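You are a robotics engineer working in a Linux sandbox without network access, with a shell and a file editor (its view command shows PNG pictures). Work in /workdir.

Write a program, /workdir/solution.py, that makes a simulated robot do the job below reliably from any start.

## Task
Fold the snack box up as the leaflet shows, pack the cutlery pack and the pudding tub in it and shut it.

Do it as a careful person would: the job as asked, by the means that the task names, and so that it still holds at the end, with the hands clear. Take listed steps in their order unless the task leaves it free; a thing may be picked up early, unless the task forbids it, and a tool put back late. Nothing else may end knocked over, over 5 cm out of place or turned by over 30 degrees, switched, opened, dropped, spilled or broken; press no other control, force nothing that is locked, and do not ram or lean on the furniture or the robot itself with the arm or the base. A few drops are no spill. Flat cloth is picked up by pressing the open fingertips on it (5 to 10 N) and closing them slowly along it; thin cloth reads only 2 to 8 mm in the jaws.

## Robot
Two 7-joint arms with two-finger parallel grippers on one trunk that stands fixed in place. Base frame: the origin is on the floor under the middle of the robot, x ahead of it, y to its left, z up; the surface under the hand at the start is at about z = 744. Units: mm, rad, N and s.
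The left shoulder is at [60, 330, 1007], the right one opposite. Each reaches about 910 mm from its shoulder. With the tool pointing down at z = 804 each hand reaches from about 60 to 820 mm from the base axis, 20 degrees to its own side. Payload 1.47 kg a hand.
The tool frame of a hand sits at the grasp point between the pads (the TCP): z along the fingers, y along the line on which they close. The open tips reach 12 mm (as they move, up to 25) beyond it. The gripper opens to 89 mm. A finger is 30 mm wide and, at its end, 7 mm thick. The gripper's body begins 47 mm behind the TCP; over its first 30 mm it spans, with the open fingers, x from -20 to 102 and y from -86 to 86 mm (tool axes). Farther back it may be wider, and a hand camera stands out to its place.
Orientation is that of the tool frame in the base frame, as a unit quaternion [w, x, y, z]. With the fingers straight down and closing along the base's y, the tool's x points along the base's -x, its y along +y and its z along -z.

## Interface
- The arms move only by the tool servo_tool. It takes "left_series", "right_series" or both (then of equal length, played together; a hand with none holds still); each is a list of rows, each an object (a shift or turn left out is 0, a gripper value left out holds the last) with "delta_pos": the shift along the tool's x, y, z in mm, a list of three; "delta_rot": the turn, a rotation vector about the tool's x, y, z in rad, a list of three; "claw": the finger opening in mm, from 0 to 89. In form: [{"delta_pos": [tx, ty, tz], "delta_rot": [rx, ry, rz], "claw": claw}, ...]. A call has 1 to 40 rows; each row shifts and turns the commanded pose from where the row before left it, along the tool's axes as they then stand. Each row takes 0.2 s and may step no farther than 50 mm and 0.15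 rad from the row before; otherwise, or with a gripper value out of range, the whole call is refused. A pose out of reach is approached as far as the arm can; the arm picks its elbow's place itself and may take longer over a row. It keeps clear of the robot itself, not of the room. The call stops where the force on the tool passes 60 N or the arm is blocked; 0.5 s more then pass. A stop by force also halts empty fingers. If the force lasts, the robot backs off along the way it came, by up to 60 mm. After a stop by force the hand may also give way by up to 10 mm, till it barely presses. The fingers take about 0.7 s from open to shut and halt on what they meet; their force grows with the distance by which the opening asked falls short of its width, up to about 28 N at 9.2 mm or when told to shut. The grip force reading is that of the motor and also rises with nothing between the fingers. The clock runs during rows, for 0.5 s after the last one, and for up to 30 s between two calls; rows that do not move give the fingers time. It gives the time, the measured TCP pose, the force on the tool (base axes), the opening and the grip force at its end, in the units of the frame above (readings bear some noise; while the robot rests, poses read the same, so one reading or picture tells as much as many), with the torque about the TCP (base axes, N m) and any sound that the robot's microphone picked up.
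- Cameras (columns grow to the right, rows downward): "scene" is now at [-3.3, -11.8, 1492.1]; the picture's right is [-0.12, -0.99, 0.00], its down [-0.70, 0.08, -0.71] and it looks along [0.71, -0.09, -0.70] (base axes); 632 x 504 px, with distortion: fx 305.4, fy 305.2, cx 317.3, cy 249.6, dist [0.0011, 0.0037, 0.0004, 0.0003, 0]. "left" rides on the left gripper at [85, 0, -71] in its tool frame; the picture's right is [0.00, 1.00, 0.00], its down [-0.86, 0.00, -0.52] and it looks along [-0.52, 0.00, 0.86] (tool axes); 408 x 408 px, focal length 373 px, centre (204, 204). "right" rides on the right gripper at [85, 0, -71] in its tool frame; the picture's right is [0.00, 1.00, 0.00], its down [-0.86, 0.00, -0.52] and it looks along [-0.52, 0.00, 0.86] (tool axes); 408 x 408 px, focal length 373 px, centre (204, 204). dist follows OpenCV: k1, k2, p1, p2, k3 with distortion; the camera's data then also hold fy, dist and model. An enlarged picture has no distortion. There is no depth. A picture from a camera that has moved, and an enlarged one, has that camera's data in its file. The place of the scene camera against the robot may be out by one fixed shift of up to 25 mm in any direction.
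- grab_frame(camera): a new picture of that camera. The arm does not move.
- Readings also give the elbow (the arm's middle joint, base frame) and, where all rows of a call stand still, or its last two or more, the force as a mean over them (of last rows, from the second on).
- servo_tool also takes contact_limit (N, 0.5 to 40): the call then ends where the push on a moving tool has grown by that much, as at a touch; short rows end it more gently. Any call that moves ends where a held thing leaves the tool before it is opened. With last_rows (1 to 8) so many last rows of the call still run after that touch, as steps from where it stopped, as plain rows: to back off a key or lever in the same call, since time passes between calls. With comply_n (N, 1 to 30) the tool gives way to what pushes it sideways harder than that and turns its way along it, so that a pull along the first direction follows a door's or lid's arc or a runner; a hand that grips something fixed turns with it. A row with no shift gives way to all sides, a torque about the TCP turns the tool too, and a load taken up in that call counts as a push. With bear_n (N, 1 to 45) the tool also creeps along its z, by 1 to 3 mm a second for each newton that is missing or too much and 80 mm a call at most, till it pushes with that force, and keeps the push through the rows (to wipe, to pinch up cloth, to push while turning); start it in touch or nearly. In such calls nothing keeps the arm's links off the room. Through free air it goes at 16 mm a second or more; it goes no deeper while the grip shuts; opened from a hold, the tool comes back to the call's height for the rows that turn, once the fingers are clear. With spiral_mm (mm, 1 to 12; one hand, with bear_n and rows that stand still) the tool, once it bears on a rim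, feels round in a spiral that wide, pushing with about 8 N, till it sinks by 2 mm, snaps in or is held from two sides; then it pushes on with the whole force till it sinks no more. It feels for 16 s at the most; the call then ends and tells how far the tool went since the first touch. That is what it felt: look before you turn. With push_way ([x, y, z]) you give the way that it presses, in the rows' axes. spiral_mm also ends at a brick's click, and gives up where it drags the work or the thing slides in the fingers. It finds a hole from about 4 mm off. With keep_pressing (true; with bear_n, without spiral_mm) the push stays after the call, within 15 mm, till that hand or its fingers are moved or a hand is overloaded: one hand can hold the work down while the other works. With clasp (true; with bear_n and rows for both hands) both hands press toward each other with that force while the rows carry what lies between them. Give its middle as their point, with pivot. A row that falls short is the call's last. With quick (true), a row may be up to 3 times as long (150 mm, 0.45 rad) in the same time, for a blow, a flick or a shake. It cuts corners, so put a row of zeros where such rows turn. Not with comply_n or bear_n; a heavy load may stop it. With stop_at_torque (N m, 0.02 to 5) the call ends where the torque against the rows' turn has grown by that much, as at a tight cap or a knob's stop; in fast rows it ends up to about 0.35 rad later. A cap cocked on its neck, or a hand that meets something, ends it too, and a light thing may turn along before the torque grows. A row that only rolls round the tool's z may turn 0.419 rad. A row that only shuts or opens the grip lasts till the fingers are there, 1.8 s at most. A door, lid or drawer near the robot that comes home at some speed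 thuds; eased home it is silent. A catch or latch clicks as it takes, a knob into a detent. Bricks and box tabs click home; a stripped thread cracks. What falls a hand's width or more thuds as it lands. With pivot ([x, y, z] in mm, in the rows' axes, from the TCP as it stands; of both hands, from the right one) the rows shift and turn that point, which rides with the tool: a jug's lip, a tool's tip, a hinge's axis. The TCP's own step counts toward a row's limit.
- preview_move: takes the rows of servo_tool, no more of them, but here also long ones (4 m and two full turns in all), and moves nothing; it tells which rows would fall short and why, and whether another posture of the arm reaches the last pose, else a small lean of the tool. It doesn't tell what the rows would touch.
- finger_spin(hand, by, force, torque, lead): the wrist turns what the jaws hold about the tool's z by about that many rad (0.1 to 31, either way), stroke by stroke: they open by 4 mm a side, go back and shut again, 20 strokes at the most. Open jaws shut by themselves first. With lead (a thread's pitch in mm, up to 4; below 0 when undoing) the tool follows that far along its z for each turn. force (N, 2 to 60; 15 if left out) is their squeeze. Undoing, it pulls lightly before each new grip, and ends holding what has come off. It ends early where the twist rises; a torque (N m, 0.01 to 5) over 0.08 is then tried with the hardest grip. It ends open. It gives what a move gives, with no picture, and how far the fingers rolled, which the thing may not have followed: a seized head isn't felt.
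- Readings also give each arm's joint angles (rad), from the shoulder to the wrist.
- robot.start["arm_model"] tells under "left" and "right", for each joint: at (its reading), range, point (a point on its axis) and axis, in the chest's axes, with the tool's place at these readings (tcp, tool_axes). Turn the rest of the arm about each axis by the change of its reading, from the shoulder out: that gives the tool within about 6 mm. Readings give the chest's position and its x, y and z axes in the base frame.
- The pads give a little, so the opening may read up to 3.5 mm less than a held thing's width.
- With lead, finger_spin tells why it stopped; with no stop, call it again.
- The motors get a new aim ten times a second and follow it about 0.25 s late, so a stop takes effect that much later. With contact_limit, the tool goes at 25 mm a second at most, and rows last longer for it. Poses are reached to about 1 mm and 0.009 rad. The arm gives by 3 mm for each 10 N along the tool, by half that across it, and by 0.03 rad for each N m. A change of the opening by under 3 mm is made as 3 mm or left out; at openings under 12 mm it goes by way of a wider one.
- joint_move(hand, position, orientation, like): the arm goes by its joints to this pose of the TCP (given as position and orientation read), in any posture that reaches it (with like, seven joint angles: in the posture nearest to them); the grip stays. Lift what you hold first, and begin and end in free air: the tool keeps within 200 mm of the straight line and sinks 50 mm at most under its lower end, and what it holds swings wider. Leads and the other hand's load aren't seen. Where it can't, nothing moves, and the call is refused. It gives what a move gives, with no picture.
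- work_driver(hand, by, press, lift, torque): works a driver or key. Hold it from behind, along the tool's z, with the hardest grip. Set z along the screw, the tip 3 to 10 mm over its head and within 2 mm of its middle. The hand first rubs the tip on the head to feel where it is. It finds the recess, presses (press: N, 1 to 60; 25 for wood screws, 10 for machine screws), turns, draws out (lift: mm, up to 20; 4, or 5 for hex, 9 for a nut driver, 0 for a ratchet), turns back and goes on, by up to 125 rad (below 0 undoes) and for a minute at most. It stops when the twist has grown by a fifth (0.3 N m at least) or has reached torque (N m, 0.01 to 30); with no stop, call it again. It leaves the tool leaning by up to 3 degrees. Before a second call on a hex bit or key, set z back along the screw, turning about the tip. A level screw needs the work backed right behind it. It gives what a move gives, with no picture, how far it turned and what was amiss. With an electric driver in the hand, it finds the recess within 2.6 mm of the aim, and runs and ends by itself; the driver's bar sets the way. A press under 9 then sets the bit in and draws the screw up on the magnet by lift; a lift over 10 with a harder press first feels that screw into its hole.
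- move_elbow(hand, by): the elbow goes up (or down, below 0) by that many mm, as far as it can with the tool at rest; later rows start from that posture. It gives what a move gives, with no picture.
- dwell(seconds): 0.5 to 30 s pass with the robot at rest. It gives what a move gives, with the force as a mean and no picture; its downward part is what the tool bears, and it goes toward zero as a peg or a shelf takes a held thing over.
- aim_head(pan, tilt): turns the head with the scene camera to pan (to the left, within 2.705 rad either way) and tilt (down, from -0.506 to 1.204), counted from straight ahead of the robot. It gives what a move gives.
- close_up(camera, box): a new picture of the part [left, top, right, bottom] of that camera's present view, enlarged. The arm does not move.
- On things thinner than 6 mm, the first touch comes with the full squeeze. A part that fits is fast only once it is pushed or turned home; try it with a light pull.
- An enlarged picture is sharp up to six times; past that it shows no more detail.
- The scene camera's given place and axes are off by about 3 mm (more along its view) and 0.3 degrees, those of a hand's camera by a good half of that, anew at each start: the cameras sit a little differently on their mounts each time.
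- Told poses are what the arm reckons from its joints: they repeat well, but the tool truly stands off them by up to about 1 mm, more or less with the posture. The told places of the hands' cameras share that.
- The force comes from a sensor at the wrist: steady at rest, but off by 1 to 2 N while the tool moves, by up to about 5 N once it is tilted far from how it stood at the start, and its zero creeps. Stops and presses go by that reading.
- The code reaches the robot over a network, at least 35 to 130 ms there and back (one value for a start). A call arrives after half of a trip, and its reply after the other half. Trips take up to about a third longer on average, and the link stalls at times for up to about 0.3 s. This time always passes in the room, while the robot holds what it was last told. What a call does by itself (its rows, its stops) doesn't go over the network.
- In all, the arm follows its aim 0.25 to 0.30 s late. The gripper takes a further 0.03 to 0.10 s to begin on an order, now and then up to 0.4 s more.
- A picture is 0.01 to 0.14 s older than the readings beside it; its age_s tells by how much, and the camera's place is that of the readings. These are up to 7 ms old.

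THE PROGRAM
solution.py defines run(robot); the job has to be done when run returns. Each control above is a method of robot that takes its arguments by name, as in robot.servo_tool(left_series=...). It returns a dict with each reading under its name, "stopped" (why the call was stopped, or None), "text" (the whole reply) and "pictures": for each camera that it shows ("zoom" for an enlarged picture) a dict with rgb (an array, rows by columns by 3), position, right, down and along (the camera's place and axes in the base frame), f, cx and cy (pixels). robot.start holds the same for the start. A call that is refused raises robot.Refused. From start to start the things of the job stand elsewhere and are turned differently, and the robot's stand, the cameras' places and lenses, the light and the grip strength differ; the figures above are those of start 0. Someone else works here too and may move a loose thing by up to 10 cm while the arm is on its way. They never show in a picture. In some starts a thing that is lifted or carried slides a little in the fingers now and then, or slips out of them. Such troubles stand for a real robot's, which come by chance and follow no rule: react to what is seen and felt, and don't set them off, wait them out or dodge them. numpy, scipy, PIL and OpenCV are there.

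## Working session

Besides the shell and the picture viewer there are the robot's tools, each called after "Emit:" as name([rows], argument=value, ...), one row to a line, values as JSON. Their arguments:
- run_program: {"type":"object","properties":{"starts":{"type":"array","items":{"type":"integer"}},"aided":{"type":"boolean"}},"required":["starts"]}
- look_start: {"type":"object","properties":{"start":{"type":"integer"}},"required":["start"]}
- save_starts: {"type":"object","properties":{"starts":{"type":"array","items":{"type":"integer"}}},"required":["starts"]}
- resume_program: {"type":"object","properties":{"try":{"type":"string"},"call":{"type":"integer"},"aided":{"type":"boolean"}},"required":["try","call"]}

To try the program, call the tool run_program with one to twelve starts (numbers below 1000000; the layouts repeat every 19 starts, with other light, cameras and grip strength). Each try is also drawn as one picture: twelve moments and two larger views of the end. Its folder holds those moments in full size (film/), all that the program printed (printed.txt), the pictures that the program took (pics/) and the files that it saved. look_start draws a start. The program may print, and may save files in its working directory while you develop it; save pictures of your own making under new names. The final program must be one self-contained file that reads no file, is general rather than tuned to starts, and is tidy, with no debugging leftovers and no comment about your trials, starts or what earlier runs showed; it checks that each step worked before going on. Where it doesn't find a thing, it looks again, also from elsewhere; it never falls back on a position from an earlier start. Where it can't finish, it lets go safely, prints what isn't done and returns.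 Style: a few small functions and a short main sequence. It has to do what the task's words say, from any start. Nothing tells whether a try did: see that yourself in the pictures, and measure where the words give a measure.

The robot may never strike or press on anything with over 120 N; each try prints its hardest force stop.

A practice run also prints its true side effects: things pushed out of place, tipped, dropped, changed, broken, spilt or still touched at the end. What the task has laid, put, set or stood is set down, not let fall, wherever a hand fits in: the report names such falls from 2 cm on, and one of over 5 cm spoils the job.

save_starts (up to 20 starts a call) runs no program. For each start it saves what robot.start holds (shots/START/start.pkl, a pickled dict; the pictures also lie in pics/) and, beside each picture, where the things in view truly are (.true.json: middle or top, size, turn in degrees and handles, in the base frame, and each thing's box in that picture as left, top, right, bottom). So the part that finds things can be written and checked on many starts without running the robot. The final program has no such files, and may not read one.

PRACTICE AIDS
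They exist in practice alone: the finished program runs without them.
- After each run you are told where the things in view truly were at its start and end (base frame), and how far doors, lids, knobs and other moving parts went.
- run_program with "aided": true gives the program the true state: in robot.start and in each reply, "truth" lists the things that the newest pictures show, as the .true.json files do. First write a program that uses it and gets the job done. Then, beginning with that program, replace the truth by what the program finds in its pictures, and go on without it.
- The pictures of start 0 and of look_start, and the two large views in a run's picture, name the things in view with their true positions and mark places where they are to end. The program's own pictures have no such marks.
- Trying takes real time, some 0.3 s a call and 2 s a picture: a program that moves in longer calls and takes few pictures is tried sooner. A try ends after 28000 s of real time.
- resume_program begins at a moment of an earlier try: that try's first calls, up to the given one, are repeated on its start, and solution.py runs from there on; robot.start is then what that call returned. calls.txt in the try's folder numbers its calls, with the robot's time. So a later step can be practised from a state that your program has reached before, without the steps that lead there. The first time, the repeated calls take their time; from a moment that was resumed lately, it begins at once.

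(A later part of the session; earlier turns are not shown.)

```bash
cd /workdir; cat src/f_tray.py src/i_main.py
```

```text
# ---------------------------------------------------------------- folding the tray

def front_grip(lean):
    return turned(tip_at((42, -CREASE, 20), out=30), (0, -CREASE, 0), X, lean)


def take_front_wall(arms, side, lean):
    grip = front_grip(lean)
    arms.approach(side, shifted(grip, u=30, v=-10, z=130, claw=40), shifted(grip, z=60, claw=40))
    arms.move(side, shifted(grip, claw=40), step=15)
    require(0.8 < arms.grip(side, 0) < 5, "the front wall is not in the jaws")


def free_front_wall(arms, side):
    arms.grip(side, 26)
    arms.park(side, shifted(front_grip(3), z=55, claw=26), shifted(front_grip(3), u=30, v=-15, z=130, claw=26))


def hold_board(arms, eyes):
    """Holds the board down with the left hand, on the bare part between the pack and the tub."""
    (middle, direction), (tub, _) = (search_table(arms, eyes, thing) for thing in (PACK, TUB))
    across = rot(Z, direction) @ Y
    x, y, _ = middle + 55 * np.sign((tub - middle) @ across) * across
    pose, = fingertip_track(LEFT, [complex(x, y)], eyes.box["z"] + BOARD)
    arms.take_posture(LEFT, shifted(pose, z=140))
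    arms.press(LEFT, arms.to_box(LEFT, pose), 4)


def tow(arms, eyes):
    """Slides the blank by its standing front wall to where both hands can work on it best."""
    grips = []
    take_front_wall(arms, RIGHT, 6)
    for place in route(eyes, best_place(eyes, in_reach))[::-3][::-1]:
        eyes.box.update(zip(PLACE, place))
        arms.frame = box_frame(eyes.box)
        grips.append(arms.to_base(RIGHT, front_grip(6)))
    arms.move(RIGHT, *(arms.to_box(RIGHT, grip) for grip in grips), step=15, turn=4)
    free_front_wall(arms, RIGHT)
    require(np.abs(place_of(eyes.box) - place_of(eyes.look())).max() < 15, "the blank did not follow the hand")


def bring_in_reach(arms, eyes):
    overview(arms, eyes)
    pinned = clearance(eyes).min() < 5
    if pinned:
        hold_board(arms, eyes)
    arms.park(RIGHT)
    tow(arms, eyes)
    if pinned:
        arms.lift_off(LEFT)
    clear_view(arms)
    eyes.look()
    get_ready(arms, eyes)


def at_front_wall(angle, radius, lean, past=0):
    """The side of the closed fingers against the front wall, with the tips reaching past that point."""
    point = 70, -CREASE - radius * cos(angle), radius * sin(angle)
    return drawn_back(tip_at(point, 18, lean, camera=90, spot=(15, 0)), -past)


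BASE_HOLD = tip_at((15, 40, CARD), out=35, front=-10, spot=(-15, 0))


def fold_front_wall(arms, eyes):
    """Lifts the front wall where it juts out over the table's edge, and bends it well past upright."""
    arms.press(RIGHT, BASE_HOLD, 14)
    start = at_front_wall(0, 70, 8, 22)
    path = [at_front_wall(*point) for point in (
        (0, 56.5, 8, 22), (10, 56.5, 9, 21), (22, 56, 10, 20), (35, 55, 12, 17), (55, 51, 15, 8),
        (80, 45, 18), (100, 45, 20), (120, 45, 22), (135, 45, 24), (149, 45, 25))]
    arms.approach(LEFT, shifted(start, u=40, z=110), shifted(start, z=40))
    arms.move(LEFT, start, *path, step=6)
    arms.wait(10)
    arms.move(LEFT, *path[:4:-1], at_front_wall(65, 45, 16), step=8)
    arms.park(LEFT, at_front_wall(70, 110, 12))
    arms.lift_off(RIGHT)
    require(eyes.look("front")["front"] > 40, "the front wall does not stand")
    eyes.settle(84, "front")


BACK_HOLD = tip_at((135, 92, CARD), out=48, front=-10, spot=(-15, 0))


def start_back_wall(arms, eyes):
    """Breaks the back crease by swinging the base up while the back wall is held down."""
    if eyes.look("base")["base"] < 15:
        take_front_wall(arms, RIGHT, 6)
        arms.press(LEFT, BACK_HOLD, 9)
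        swing = [turned(front_grip(6 + 0.4 * angle), (0, CREASE, 0), X, -angle) for angle in range(0, 81, 10)]
        arms.move(RIGHT, *swing, step=20)
        arms.wait(3)
        arms.move(RIGHT, *swing[:2:-1], step=20)
        arms.grip(RIGHT, 30)
        arms.park(RIGHT, drawn_back(swing[3], 80, claw=30))
        arms.lift_off(LEFT)
    require(eyes.look("base")["base"] > 15, "the back crease has sprung flat")


def behind_lid(angle, outward=0):
    """The closed fingers on the outside of the lid when the back wall stands at that angle."""
    angles, *columns = vec((50, 106, 55, 0, 120), (65, 100, 55, -10, 115), (80, 90, 52, -22, 108),
                           (95, 88, 50, -25, 102), (110, 88, 48, -20, 98), (122, 88, 46, -12, 96),
                           (140, 86, 45, 0, 96), (160, 84, 42, 8, 96)).T
    u, out, front, radius = (np.interp(angle, angles, column) for column in columns)
    return tip_at((u + outward, CREASE + radius * cos(angle), radius * sin(angle)), out, front)


def fold_back_wall(arms, eyes):
    arms.press(LEFT, turned(tip_at((204, 0, CARD), out=38, claw=60, spot=(-15, 0)), (204, 0, 0), Z, -35), 14)
    eyes.settle(0, "base")
    arms.approach(RIGHT, shifted(behind_lid(9, 75), v=-20, z=90), behind_lid(9, 65))
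    arms.move(RIGHT, *map(behind_lid, (9, 20, 35, 50, 65, 80, 95, 110, 122, 135, 150)), step=20)
    arms.wait(20)
    arms.move(RIGHT, *map(behind_lid, (135, 122, 110, 95)), step=20)
    arms.move(RIGHT, behind_lid(75), step=5, turn=2)
    arms.park(RIGHT, behind_lid(65), behind_lid(65, 110))
    arms.lift_off(LEFT)
    require(eyes.look("back")["back"] > 65, "the back wall does not stand")


def on_ear(end, angle):
    """A point on the front (end -1) or back (end +1) ear when that is turned in by the angle."""
    hinge = vec(EAR_CREASE, end * (CREASE + 33 * cos(82)), 33 * sin(82))
    return hinge + 42 * (cos(angle) * X + sin(angle) * vec(0, -end * sin(82), cos(82)))


def turn_ears_in(arms, side):
    back = [tip_at(on_ear(1, angle), out, front, camera, spot=(15, 0)) for angle, out, front, camera in (
        (-35, 60, 0, 205), (5, 60, 3, 205), (30, 56, 10, 205), (70, 45, 22, 200),
        (110, 40, 25, 190), (135, 38, 26, 183), (160, 38, 27, 180))]
    front = [tip_at(on_ear(-1, angle), 38, spot=(15, 0)) for angle in (-50, 10, 40, 70, 100, 125, 149)]
    for path, ways_in in ((back, [(90, -20, 50), (35, 0, 10)]), (front, [(20, 0, 55), (0, 0, 10)])):
        arms.approach(side, *(shifted(path[0], *way) for way in ways_in))
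        arms.move(side, *path, step=15)
        arms.wait(10)
        arms.move(side, *path[5:2:-1], shifted(path[3], u=30, z=55), step=15)


def at_side_wall(angle, out, radius=107):
    return tip_at((SIDE_CREASE + radius * cos(angle), -18, radius * sin(angle)), out, 20, 90)


def raise_side(arms, eyes, side):
    """Turns the ears in and breaks the side crease, while the other hand tips this side off the table."""
    take_front_wall(arms, -side, 8)
    level, edge, tilt = arms.frame, vec(152 if eyes.box["outer", -side] < 20 else 101, 0, 0), 15
    arms.move(-side, turned(front_grip(8), edge, Y, tilt), step=10, turn=3)
    Q = rot(Y, -side * tilt)
    arms.frame = level[0] + level[1] @ (Q @ edge - edge) * side, level[1] @ Q
    turn_ears_in(arms, side)
    under = at_side_wall(-14, 58, 114)
    arms.move(side, shifted(under, u=50, z=90), shifted(under, u=45, z=20), shifted(under, u=40), under, step=25)
    path = [at_side_wall(*point) for point in ((5, 54), (20, 50), (35, 48), (50, 48), (65, 48), (83, 48))]
    arms.move(side, *path, step=15)
    arms.wait(10)
    arms.move(side, path[4], at_side_wall(40, 50), shifted(at_side_wall(35, 50), u=55, z=40), step=20)
    arms.frame = level
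    arms.park(side)
    arms.move(-side, front_grip(8), front_grip(3), step=10, turn=3)
    free_front_wall(arms, -side)
    eyes.settle(90, ("front ear", side))
    box = eyes.look(("outer", side), ("back ear", side))
    require(box["outer", side] > 30 and box["back ear", side] > 60, "the ears or the side wall sprang back")
    eyes.settle(90, ("back ear", side))


def straighten_back_wall(arms, eyes):
    """Nudges the back wall upright again, so that its ears lie below the side wall's top."""
    push, angle = 87, eyes.box["back"]
    for _ in range(3):
        sagged = min(angle - 22, 50)
        arms.approach(RIGHT, shifted(behind_lid(sagged, 110), z=50), behind_lid(sagged, 80))
        arms.move(RIGHT, *map(behind_lid, (sagged, 50, 65, 80, push)), step=12)
        arms.wait(5)
        arms.move(RIGHT, behind_lid(75), step=4, turn=2)
        arms.park(RIGHT, behind_lid(62), behind_lid(62, 110))
        angle = eyes.glance()["back"]
        if angle > 85.5:
            return
        push += min(86 - angle, 5)
    require(angle > 80, "the back wall leans back")


def inner_finger(u, z, claw=45):
    return tip_at((u, -18, z), 0, 20, 90, claw, (0, -claw / 2))


def stand_up(arms, side):
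    """Stands the straight side wall up and bends its upper half over the ears."""
    start = at_side_wall(33, 25)
    arms.approach(side, shifted(start, u=50, z=90), shifted(start, u=35))
    arms.move(side, start, at_side_wall(50, 18), at_side_wall(65, 5), at_side_wall(72, 0), step=20)
    arms.move(side, *map(inner_finger, (133, 110, 85, 68, 60), (100, 104, 103, 90, 72)), step=12)


def stand_up_again(arms, side):
    """Stands a side wall up that has already been rolled, with the outer finger low against it."""
    path = [tip_at((u, -18, z), out, 20, 90, claw, (0, claw / 2)) for u, z, out, claw in (
        (190, 14, 55, 89), (165, 14, 55, 89), (140, 24, 50, 89), (122, 42, 40, 85), (105, 50, 35, 70), (105, 54, 15, 48))]
    arms.approach(side, shifted(path[0], u=50, z=90), shifted(path[0], u=35, z=10))
    arms.move(side, *path, step=8, turn=4)


def roll_down(arms, side):
    zero = arms.force(side)
    for point in ((60, 60), (60, 50), (63, 35, 41), (68, 22, 36), (79, 20, 24), (90, 20, 13)):
        arms.move(side, inner_finger(*point), step=3)
        require((arms.force(side) - zero)[2] < 12, "the inner wall is caught")


PINCH = tip_at((98.4, -18, 22.5), 0, 20, 90)
ON_WALL = turned(tip_at((96, -5, WALL + CARD), front=20, camera=0, spot=(-15, 0)), (96, -5, 0), Z, 25)
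ON_WALL = turned(shifted(ON_WALL, u=-9), (96, 0, WALL), Y, -4)


def lock_tabs(arms, side):
    """Pinches the double wall flat, drags its tabs into their slots and presses them home."""
    clicks = arms.clicks
    arms.move(side, PINCH, step=1)
    for _ in range(6):
        if arms.grip(side, 0) < 7.5:
            break
        arms.grip(side, 18)
    arms.move(side, shifted(PINCH, z=-5), step=3)
    arms.grip(side, 9)
    arms.grip(side, 30)
    arms.move(side, drawn_back(PINCH, 90, claw=30), step=15)
    arms.move(side, shifted(ON_WALL, u=70, v=-50, z=90))
    arms.press(side, ON_WALL, 25, done=lambda: arms.clicks > clicks)
    arms.lift_off(side)
    require(arms.clicks > clicks, "the tabs did not click")


def roll_side(arms, eyes, side):
    take_front_wall(arms, -side, 3)
    if side == RIGHT:
        straighten_back_wall(arms, eyes)
    (stand_up_again if eyes.box["inner", side] else stand_up)(arms, side)
    roll_down(arms, side)
    eyes.settle(55, ("top", side), ("inner", side))
    lock_tabs(arms, side)
    free_front_wall(arms, -side)
    eyes.box["back"] = 88
    eyes.settle(90, "front", ("outer", side), ("top", side), ("inner", side))
    eyes.look()


# ---------------------------------------------------------------- the job

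STEPS = (
    ("find the blank", survey),
    ("find the table's height", feel_table),
    ("slide the blank to the table's edge", slide_to_edge),
    ("raise the front wall", fold_front_wall),
    ("slide the blank within easy reach", bring_in_reach),
    ("break the back crease", start_back_wall),
    ("raise the back wall", fold_back_wall),
    ("slide the blank in front of the robot", tow),
    ("turn the left ears in", raise_side, LEFT),
    ("turn the right ears in", raise_side, RIGHT),
    ("lock the right wall", roll_side, RIGHT),
    ("lock the left wall", roll_side, LEFT),
    ("pack the cutlery pack", pack, PACK),
    ("make room for the tub", make_room),
    ("pack the pudding tub", pack, TUB),
    ("fold the tuck flap", fold_flap),
    ("fold the right wing", fold_wing, RIGHT),
    ("fold the left wing", fold_wing, LEFT),
    ("shut the lid", shut_lid),
)


def attempt(arms, eyes, name, step, *details):
    """Tries a step up to three times, letting go and looking again after each setback."""
    for earlier in range(3):
        try:
            if earlier and eyes.box:
                eyes.look()
            step(arms, eyes, *details)
            return True
        except (Setback, arms.robot.Refused) as setback:
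            print(f"Trying to {name}: {setback}.")
            arms.let_go()
    return False


def run(robot):
    arms = Arms(robot, AHEAD)
    eyes = Eyes(robot, arms)
    for index, step in enumerate(STEPS):
        if not attempt(arms, eyes, *step):
            print("Not done:", ", ".join(name for name, *_ in STEPS[index:]))
            return
    print("The snack box is folded, packed and shut.")
```

```bash
cd /workdir; cat src/b_vision.py src/d_eyes.py; cat dev.py
```

```text
# ---------------------------------------------------------------- seeing

CELL = 5
GRID = np.stack(np.mgrid[0:1100:CELL, -1000:700:CELL], -1).astype(float)


def filled(shape, point_sets):
    mask = np.zeros(shape, np.uint8)
    for points in point_sets:
        cv2.fillConvexPoly(mask, cv2.convexHull(np.round(points * 16).astype(np.int32)), 1, shift=4)
    return mask


def floor_plan(solids, corner=GRID[0, 0], shape=GRID.shape[:2]):
    return filled(shape, ((points[:, :2] - corner)[:, ::-1] / CELL for points in solids))


class View:
    """A picture with its camera."""

    def __init__(self, picture):
        self.rgb = cv2.GaussianBlur(np.asarray(picture["rgb"], np.float32), (0, 0), 1)
        self.position = vec(*picture["position"])
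        self.axes = vec(picture["right"], picture["down"], picture["along"])
        self.focal, self.centre = picture["f"], vec(picture["cx"], picture["cy"]) - 0.5

    def project(self, points):
        local = (points - self.position) @ self.axes.T
        return local[..., :2] / np.maximum(local[..., 2:], 20) * self.focal + self.centre

    def on_level(self, pixels, z):
        rays = (pixels - self.centre) / self.focal @ self.axes[:2] + self.axes[2]
        return self.position + rays * (z - self.position[2]) / rays[..., 2:]

    def from_above(self, image, z, grid=GRID):
        pixels = self.project(np.dstack([grid, np.full(grid.shape[:2], z)]))
        return cv2.remap(image, pixels.astype(np.float32), None, cv2.INTER_LINEAR)

    def cover(self, solids):
        return filled(self.rgb.shape[:2], map(self.project, solids))


class Palette:
    """How white things, the table and the card look to one camera, learnt from a picture of the flat blank."""

    def __init__(self, view, region):
        pixels = view.rgb[region]
        level = np.percentile(pixels.sum(1), 75) / 3
        self.white, self.floor = np.ones(3), 0.04 * level
        tints = self.tint(pixels[pixels.sum(1) > level])
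        self.tints = vec((0, 0), (-0.35, -0.12), (0.15, -0.3))
        for _ in range(8):
            kind = ((tints[:, None] - self.tints) ** 2).sum(2).argmin(1)
            for k in np.unique(kind):
                self.tints[k] = np.median(tints[kind == k], 0)
        self.white = np.exp(np.insert(self.tints[0], 1, 0))
        self.tints -= self.tints[0].copy()

    def tint(self, rgb):
        log = np.log(rgb / self.white + self.floor)
        return log[..., ::2] - log[..., 1:2]

    def evidence(self, view):
        """+1 on card, -1 on the table and about 0 on anything grey, such as the arms."""
        distance = ((self.tint(view.rgb)[..., None, :] - self.tints) ** 2).sum(-1)
        weight = np.exp((distance.min(-1, keepdims=True) - distance) / 0.02)
        return (weight @ vec(-0.05, -1, 1) / weight.sum(-1)).astype(np.float32)


def climb(score, state, steps, halvings=7):
    """Maximises a score by trying each entry of the state up and down, in ever smaller steps."""
    best = score(state)
    for level in range(halvings):
        for _ in range(8):
            before = best
            for key, sign in itertools.product(steps, (1, -1)):
                trial = {**state, key: state[key] + sign * steps[key] / 2 ** level}
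                value = score(trial)
                if value > best:
                    state, best = trial, value
            if best == before:
                break
    return state


def overlap(box, view, evidence):
    mask = view.cover(outlines(box).values())
    return cv2.mean(evidence, mask)[0] * cv2.countNonZero(mask)


def find_blank(view, evidence, z):
    """Searches the whole table for the flat blank."""
    plan, found = view.from_above(evidence, z), []
    for yaw in range(-270, 90, 6):
        stencil = floor_plan(outlines(flat_blank(0, 0, 0, yaw)).values(), -70 * CELL, (141, 141))
        match = cv2.filter2D(plan, -1, stencil.astype(np.float32), borderType=cv2.BORDER_CONSTANT)
        found.append((match.max(), *GRID.reshape(-1, 2)[match.argmax()], yaw))
    _, x, y, yaw = max(found)
    return flat_blank(x, y, z, yaw)


def opened(mask, size):
    return cv2.morphologyEx(mask.astype(np.uint8), cv2.MORPH_OPEN, np.ones((size, size), np.uint8))


def blobs(mask, least):
    count, labels, stats, _ = cv2.connectedComponentsWithStats(mask.astype(np.uint8))
    return [labels == k for k in range(1, count) if stats[k, cv2.CC_STAT_AREA] >= least]


def table_outline(view, evidence, z):
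    parts = blobs(opened(evidence < -0.55, 5), 1500)
    require(parts, "the table is not in view")
    points = view.on_level(np.argwhere(np.any(parts, 0))[:, ::-1], z)[:, :2].astype(np.float32)
    return np.insert(cv2.boxPoints(cv2.minAreaRect(points)), 2, z, 1)


def signed_distance(mask):
    """For each cell of GRID, how far it lies inside the mask."""
    inside, outside = (cv2.distanceTransform(part, cv2.DIST_L2, 5) for part in (mask, 1 - mask))
    return CELL * np.clip(np.where(mask, inside - 0.5, 0.5 - outside), -100, 100)


def blue_lettering(view, palette, kernel):
    """How clearly each pixel is blue print on evenly white paper."""
    paper = cv2.morphologyEx(view.rgb, cv2.MORPH_CLOSE, kernel)
    even = (cv2.erode(paper, kernel) > 0.65 * cv2.dilate(paper, kernel)).all(-1)
    white = np.abs(palette.tint(paper)).max(-1) < 0.35
    red, blue = np.moveaxis(palette.tint(view.rgb) - palette.tint(paper), -1, 0)
    return even * white * np.minimum(blue / 0.09, (blue - red) / 0.16)


def orange_lid(view, palette, kernel):
    """How clearly each pixel is redder than the card."""
    return (palette.tint(view.rgb)[..., 0] - palette.tints[2, 0]) / 0.22


def find_mark(view, palette, thing, z):
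    """The middle and the bearing of the mark on top of a thing, or None."""
    def square(size):
        return np.ones((1 + 2 * int(size / 2 * view.focal / (view.position[2] - z)),) * 2, np.uint8)

    clarity, best = thing.mark(view, palette, square(9)), (9, None)
    for level in (0.7, 1, 1.4):
        mask = opened(clarity > level, 2)
        for blob in blobs(cv2.dilate(mask, square(thing.mark_gaps)), 100):
            points = view.on_level(np.argwhere(blob * mask)[:, ::-1], z)[:, :2].astype(np.float32)
            middle, size, angle = cv2.minAreaRect(points)
            misfit = np.abs(vec(min(size), 2 * cv2.minEnclosingCircle(points)[1]) - thing.mark_size).max()
            if misfit < best[0]:
                best = misfit, (vec(*middle, z), angle + 90 * (size[0] < size[1]))
    return best[1]


ROUGH_TABLE_Z = 744
WORKSPACE = vec(*((x, y, ROUGH_TABLE_Z) for x, y in ((400, -700), (850, -700), (850, 200), (400, 200))))


class Eyes:
    """Keeps track of the table, and of the place and the creases of the box."""

    def __init__(self, robot, arms):
        self.robot, self.arms = robot, arms
        self.box, self.bias, self.loose = None, dict.fromkeys((*PLACE, "z"), 0), []

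    def picture(self, camera):
        return View(self.robot.grab_frame(camera=camera)["pictures"][camera])

    def close_up(self, points):
        pixels, size = self.scene.project(points), vec(*self.scene.rgb.shape[1::-1])
        corners = [*np.clip(pixels.min(0) - 12, 0, size - 40), *np.clip(pixels.max(0) + 12, 40, size)]
        return View(self.robot.close_up(camera="scene", box=list(map(int, corners)))["pictures"]["zoom"])

    def survey(self, z):
        """Finds the table and the flat blank; tells whether the blank was in plain view."""
        view = self.scene = self.picture("scene")
        self.palette = Palette(view, view.cover([WORKSPACE]) > 0)
        evidence = self.palette.evidence(view)
        self.table = table_outline(view, evidence, z)
        evidence *= view.cover([self.table])
        self.box = self.fit(find_blank(view, evidence, z), view, evidence)
        self.map_table()
        return cv2.mean(evidence, view.cover(outlines(self.box).values()))[0] > 0.5

    def map_table(self):
        """Maps how far each spot of the table is from its edge and from things other than the box."""
        view = self.picture("scene")
        evidence, in_table = self.palette.evidence(view), view.cover([self.table])
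        box = view.cover(outlines(self.biased(self.box, 1)).values())
        clutter = (evidence > 0.3) & ~cv2.dilate(box, None, iterations=3)
        self.backdrop = cv2.erode(in_table & ~clutter, None, iterations=2)
        taken = in_table & (evidence > -0.5) & ~(box & (evidence > 0.1)) & ~view.cover(map(self.arms.upper_arm, SIDES))
        self.depth = signed_distance(floor_plan([self.table]))
        self.room = -signed_distance(opened(view.from_above(taken, self.table[0, 2]), 5))

    def fit(self, box, view, evidence, creases=(), **steps):
        smooth = cv2.GaussianBlur(evidence, (0, 0), 2)

        def score(state):
            return overlap(state, view, smooth)

        for crease in creases:
            trials = [{**box, crease: angle} for angle in range(0, 111, 10)]
            box = max(trials, key=lambda state: score(state) - 2 * abs(state[crease] - 90))
        return climb(score, box, {"x": 16, "y": 16, "yaw": 6, **steps, **dict.fromkeys(self.loose, 12)})

    def scene_evidence(self):
        flat = {**self.box, **dict.fromkeys(PANELS, 0)}
        view = self.close_up(np.vstack([*outlines(flat).values(), *outlines(self.box).values()]))
        pixels = np.dstack(np.indices(view.rgb.shape[:2])[::-1])
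        backdrop = self.scene.from_above(self.backdrop, 0, view.on_level(pixels, 0)[..., :2])
        return view, self.palette.evidence(view) * backdrop

    def hand_evidence(self, side):
        view = self.picture(NAME[side])
        card = view.rgb[view.cover(outlines(self.box).values()) > 0]
        view.rgb /= np.exp(np.insert(np.median(self.palette.tint(card), 0) - self.palette.tints[2], 1, 0))
        return view, self.palette.evidence(view)

    def biased(self, box, sign):
        return {key: value + sign * self.bias.get(key, 0) for key, value in box.items()}

    def glance(self, *creases):
        return self.biased(self.fit(self.biased(self.box, 1), *self.scene_evidence(), creases), -1)

    def look(self, *creases):
        """Measures the box anew with the scene camera, searching widely for the creases just folded."""
        self.loose += [crease for crease in creases if crease not in self.loose]
        for _ in range(3):
            before, self.box = self.box, self.glance(*creases)
            if np.abs(place_of(self.box) - place_of(before)).max() < 30:
                break
        self.arms.frame = box_frame(self.box)
        return self.box

    def settle(self, angle, *creases):
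        """Notes creases whose angle is known, so that they are no longer fitted."""
        self.box.update(dict.fromkeys(creases, angle))
        self.loose = [crease for crease in self.loose if crease not in creases]

    def spot(self, thing, around, reach, height):
        """Looks for a thing whose top is that high over the table in one part of the scene."""
        shift = vec(self.bias["x"], self.bias["y"], self.bias["z"])
        view = self.close_up(around + shift + reach * vec(X, Y, -X, -Y))
        found = find_mark(view, self.palette, thing, self.box["z"] + height + shift[2])
        if found and cv2.pointPolygonTest(self.table[:, :2].copy(), tuple(found[0][:2]), False) > 0:
            return found[0] - shift, found[1]
        return None


# ================= DEV
import pickle, base64, traceback, sys, builtins
_L = open('log.txt', 'w')
def log(*a): _L.write(' '.join(map(str, a)) + '\n'); _L.flush()
def print(*a): builtins.print(*a); log('!!', str(a[0]).split(': ', 1)[-1][:50])
TN = {'front wall': 'front', 'back wall': 'back', 'lid': 'lid', 'tuck flap': 'flap'}
for _s in SIDES:
    for _a, _b in (('outer wall', 'outer'), ('wall top', 'top'), ('inner wall', 'inner'), ('front ear', 'front ear'), ('back ear', 'back ear'), ('lid wing', 'wing')):
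        TN[NAME[_s] + ' ' + _a] = (_b, _s)
def short(k): return k if isinstance(k, str) else NAME[k[1]][0].upper() + ''.join(w[0] for w in k[0].split())
class Spy:
    def __init__(s, r, n=0): s.r = r; s.start = r.start; s.Refused = r.Refused; s.n = n; s.T = {}; s.t = 0
    def __getattr__(s, name):
        def f(**k):
            s.n += 1; s.z = s.__dict__.get('z', 0) + (name == 'close_up'); o = getattr(s.r, name)(**k); s.t = o.get('t', s.t)
            if 'truth' in o: s.T = {t['name'].replace('snack box ', ''): t for t in o['truth']}
            if o.get('stopped') and 'contact_limit' not in k: log('  stop#%d' % s.n, where(), o['stopped'][:90], *([np.round(o['left_joint angles'], 1), np.round(o['left_elbow'])] if 'left hand): the arm' in o['stopped'] else []))
            if o.get('heard'): log('  heard#%d' % s.n, where(), o['heard'].replace('click, click', 'CC'), [round(o[h + '_wrist_force'][2]) for h in NAME.values()])
            return o
        return f
def where():
    f = sys._getframe(2)
    while f.f_code.co_name in vars(Arms): f = f.f_back
    return f'{f.f_code.co_name}+{f.f_lineno - f.f_code.co_firstlineno}'
def true_place(T):
    K = {'front wall': (0, -58.5), 'back wall': (0, 58.5), 'left outer wall': (-100.85, 0), 'right outer wall': (100.85, 0)}
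    b = T['snack box']; a = [(0, 0)]; w = [b['centre'][:2]]
    for n, k in K.items():
        if n in T:
            u = (vec(*T[n]['pivot']) - b['centre']) @ rot(Z, b['yaw'])
            a.append((abs(k[0]) * np.sign(u[0]), k[1])); w.append(T[n]['pivot'][:2])
    if len(a) < 2: return vec(*b['centre'][:2], b['yaw'])
    a = np.array(a) @ [1, 1j]; w = np.array(w) @ [1, 1j]
    e = np.sum((w - w.mean()) * np.conj(a - a.mean())); e /= abs(e); o = w.mean() - e * a.mean()
    return vec(o.real, o.imag, math.degrees(np.angle(e)))
def report(e):
    T = e.robot.T
    if T and e.box['inner', LEFT] > 80 and 'tuck flap' not in T: e.close_up(outlines(e.box)['flap']); T = e.robot.T = {**T, **e.robot.T}
    o = '  box %.0f %.0f %.1f' % tuple(place_of(e.box))
    if 'snack box' in T: o += ' err %.1f %.1f %.1f z%.1f' % (*wrap(place_of(e.box) - true_place(T)), e.box['z'] + .75 - T['snack box']['centre'][2])
    for n, k in TN.items():
        t = T.get(n, {}).get('now')
        if k in e.loose or (t is not None and abs(t - e.box[k]) > 4): o += ' %s=%.0f' % (short(k), e.box[k]) + ('/%.0f' % t if t is not None else '')
    if o[:18] != SAID.get('o', '')[:18] or '=' in o and o[-12:] != SAID['o'][-12:]: log(o)
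    SAID['o'] = o
_look = Eyes.look
LOOKS = []
def look(s, *a, **k):
    b = dict(s.box); r = _look(s, *a, **k); report(s)
    LOOKS.append((s.robot.z, b, a, list(s.loose), dict(s.bias), s.robot.T)); pickle.dump(LOOKS, open('looks.pkl', 'wb')); return r
Eyes.look = look
_glance = Eyes.glance
def glance(s, *a):
    r = _glance(s, *a)
    if 'straight' in where(): log('  back %.1f' % r['back'], s.robot.T.get('back wall', {}).get('now'))
    return r
Eyes.glance = glance
_route = route
def route(eyes, b): r = _route(eyes, b); log('  route to', b, len(r), choose_notches(eyes, r)[:, 1], (clearance(eyes) < 8).sum()); return r
_pib = place_in_box
def place_in_box(a, e, t):
    r = _pib(a, e, t); T = e.robot.T.get(t.name)
    if r or T: log('  in box', r and np.round(r), T and np.round((T['centre'] - a.frame[0]) @ a.frame[1]), T and round(wrap(T['yaw'] - e.box['yaw'], 180)))
    return r
_la = lid_angle
def lid_angle(a, e): r = _la(a, e); log('  lid seen', r, e.robot.T.get('lid', {}).get('now')); return r
SAID = {}
def peek(tag='', pic=False):
    a, e = CUR
    if pic: e.close_up(box_frame(e.box)[0] + 170 * vec(X, Y, -X * .7, -Y, Z))
    o = '   ' + str(tag)
    for s in SIDES: o += ' %s F%s' % (NAME[s][0], ','.join('%.1f' % x for x in a.force(s)))
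    for n, k in TN.items():
        t = e.robot.T.get(n, {}).get('now')
        if t is not None and abs(t - SAID.get(k, 0)) > 1.9: SAID[k] = t; o += ' %s=%.0f' % (short(k), t)
    log(o)
_call = Arms.call; VERBOSE = (); PICS = HPICS = ()
def call(s, tool, **k):
    r = _call(s, tool, **k); w = where()
    if tool == 'joint_move' and 'J' in VERBOSE: log('  J', k['hand'], np.round(k['like'], 1), np.round(s.readings[k['hand'] + '_joint angles'], 1), s.readings[k['hand'] + '_elbow'])
    if w.split('+')[0] in VERBOSE or w in VERBOSE:
        o = '#%d +%s' % (s.robot.n, w.split('+')[1])
        for h in SIDES:
            if NAME[h] + '_series' in k:
                p = s.pose(h); o += ' %s@%s' % (NAME[h][0], ','.join('%.1f' % x for x in p.p + p.R[:, 2] * (math.sqrt(55 ** 2 - (p.claw / 2 - 9) ** 2) - 29.8)))
                o += ' w%.1f/%.0fN' % (p.claw, s.reading(h, 'grasp_force'))
                if w in HPICS: CUR[1].picture(NAME[h])
        if 'E' in VERBOSE: o += ' E%s J%s' % (np.round(s.reading(LEFT, 'elbow')), np.round(s.reading(LEFT, 'joint angles'), 1))
        peek(o, w in PICS)
    return r
Arms.call = call
_play = Arms.play
def play(s, series, **k):
    want = {h: p[-1] for h, p in series.items()}; r = _play(s, series, **k)
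    if r and 'fell short' in r:
        for h in want: log('  short#%d' % s.robot.n, where(), np.round(s.to_box(h, want[h]).p), np.round(s.pose(h).p), np.round(s.reading(h, 'joint angles'), 1), np.round(s.reading(h, 'elbow')), np.round(s.force(h)), s.readings['text'][:150].split('\n')[0])
    return r
Arms.play = play
SHIFT = 0
RESUME = None; UNTIL = 99
def run(robot):
    global CUR
    first = 0; spy = Spy(robot); arms = Arms(spy, AHEAD); eyes = Eyes(spy, arms); CUR = arms, eyes
    def plain(o): return {k: (type(v).__name__, vars(v)) if isinstance(v, (View, Palette)) else v for k, v in vars(o).items() if k not in ('robot', 'arms')}
    if RESUME:
        import zlib
        first, spy.n, arms.frame, d = pickle.loads(zlib.decompress(base64.b64decode(RESUME)))
        first += SHIFT
        for k, v in d.items():
            if k in ('scene', 'palette'): o = object.__new__(globals()[v[0]]); vars(o).update(v[1]); v = o
            setattr(eyes, k, v)
        if 'size' in eyes.bias:
            q = eyes.biased(eyes.box, 1); eyes.bias.update(zip('xyz', eyes.scene.position + (box_frame(q)[0] - eyes.scene.position) / q['size'] - box_frame(eyes.box)[0])); del eyes.bias['size']
    for i, step in list(enumerate(STEPS))[first:UNTIL + 1]:
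        log('#%d t=%.0f [%d] %s' % (spy.n, spy.t, i, step[0]))
        if i:
            import zlib
            d = plain(eyes); d['scene'] = ('View', {**d['scene'][1], 'rgb': np.zeros(eyes.scene.rgb.shape, np.uint8)})
            d['depth'] = d['depth'].round(); d['room'] = d['room'].round()
            open('state%d.txt' % i, 'wb').write(base64.b64encode(zlib.compress(pickle.dumps((i, spy.n, arms.frame, d)))))
        try: ok = attempt(arms, eyes, *step)
        except Exception: log(traceback.format_exc()[-500:]); return
        if i in (4,): report(eyes); log('  bias', {k: round(float(v), 1) for k, v in eyes.bias.items()})
        if not ok: log('GAVE UP'); return
    log('END #%d t=%.0f' % (spy.n, spy.t))
```

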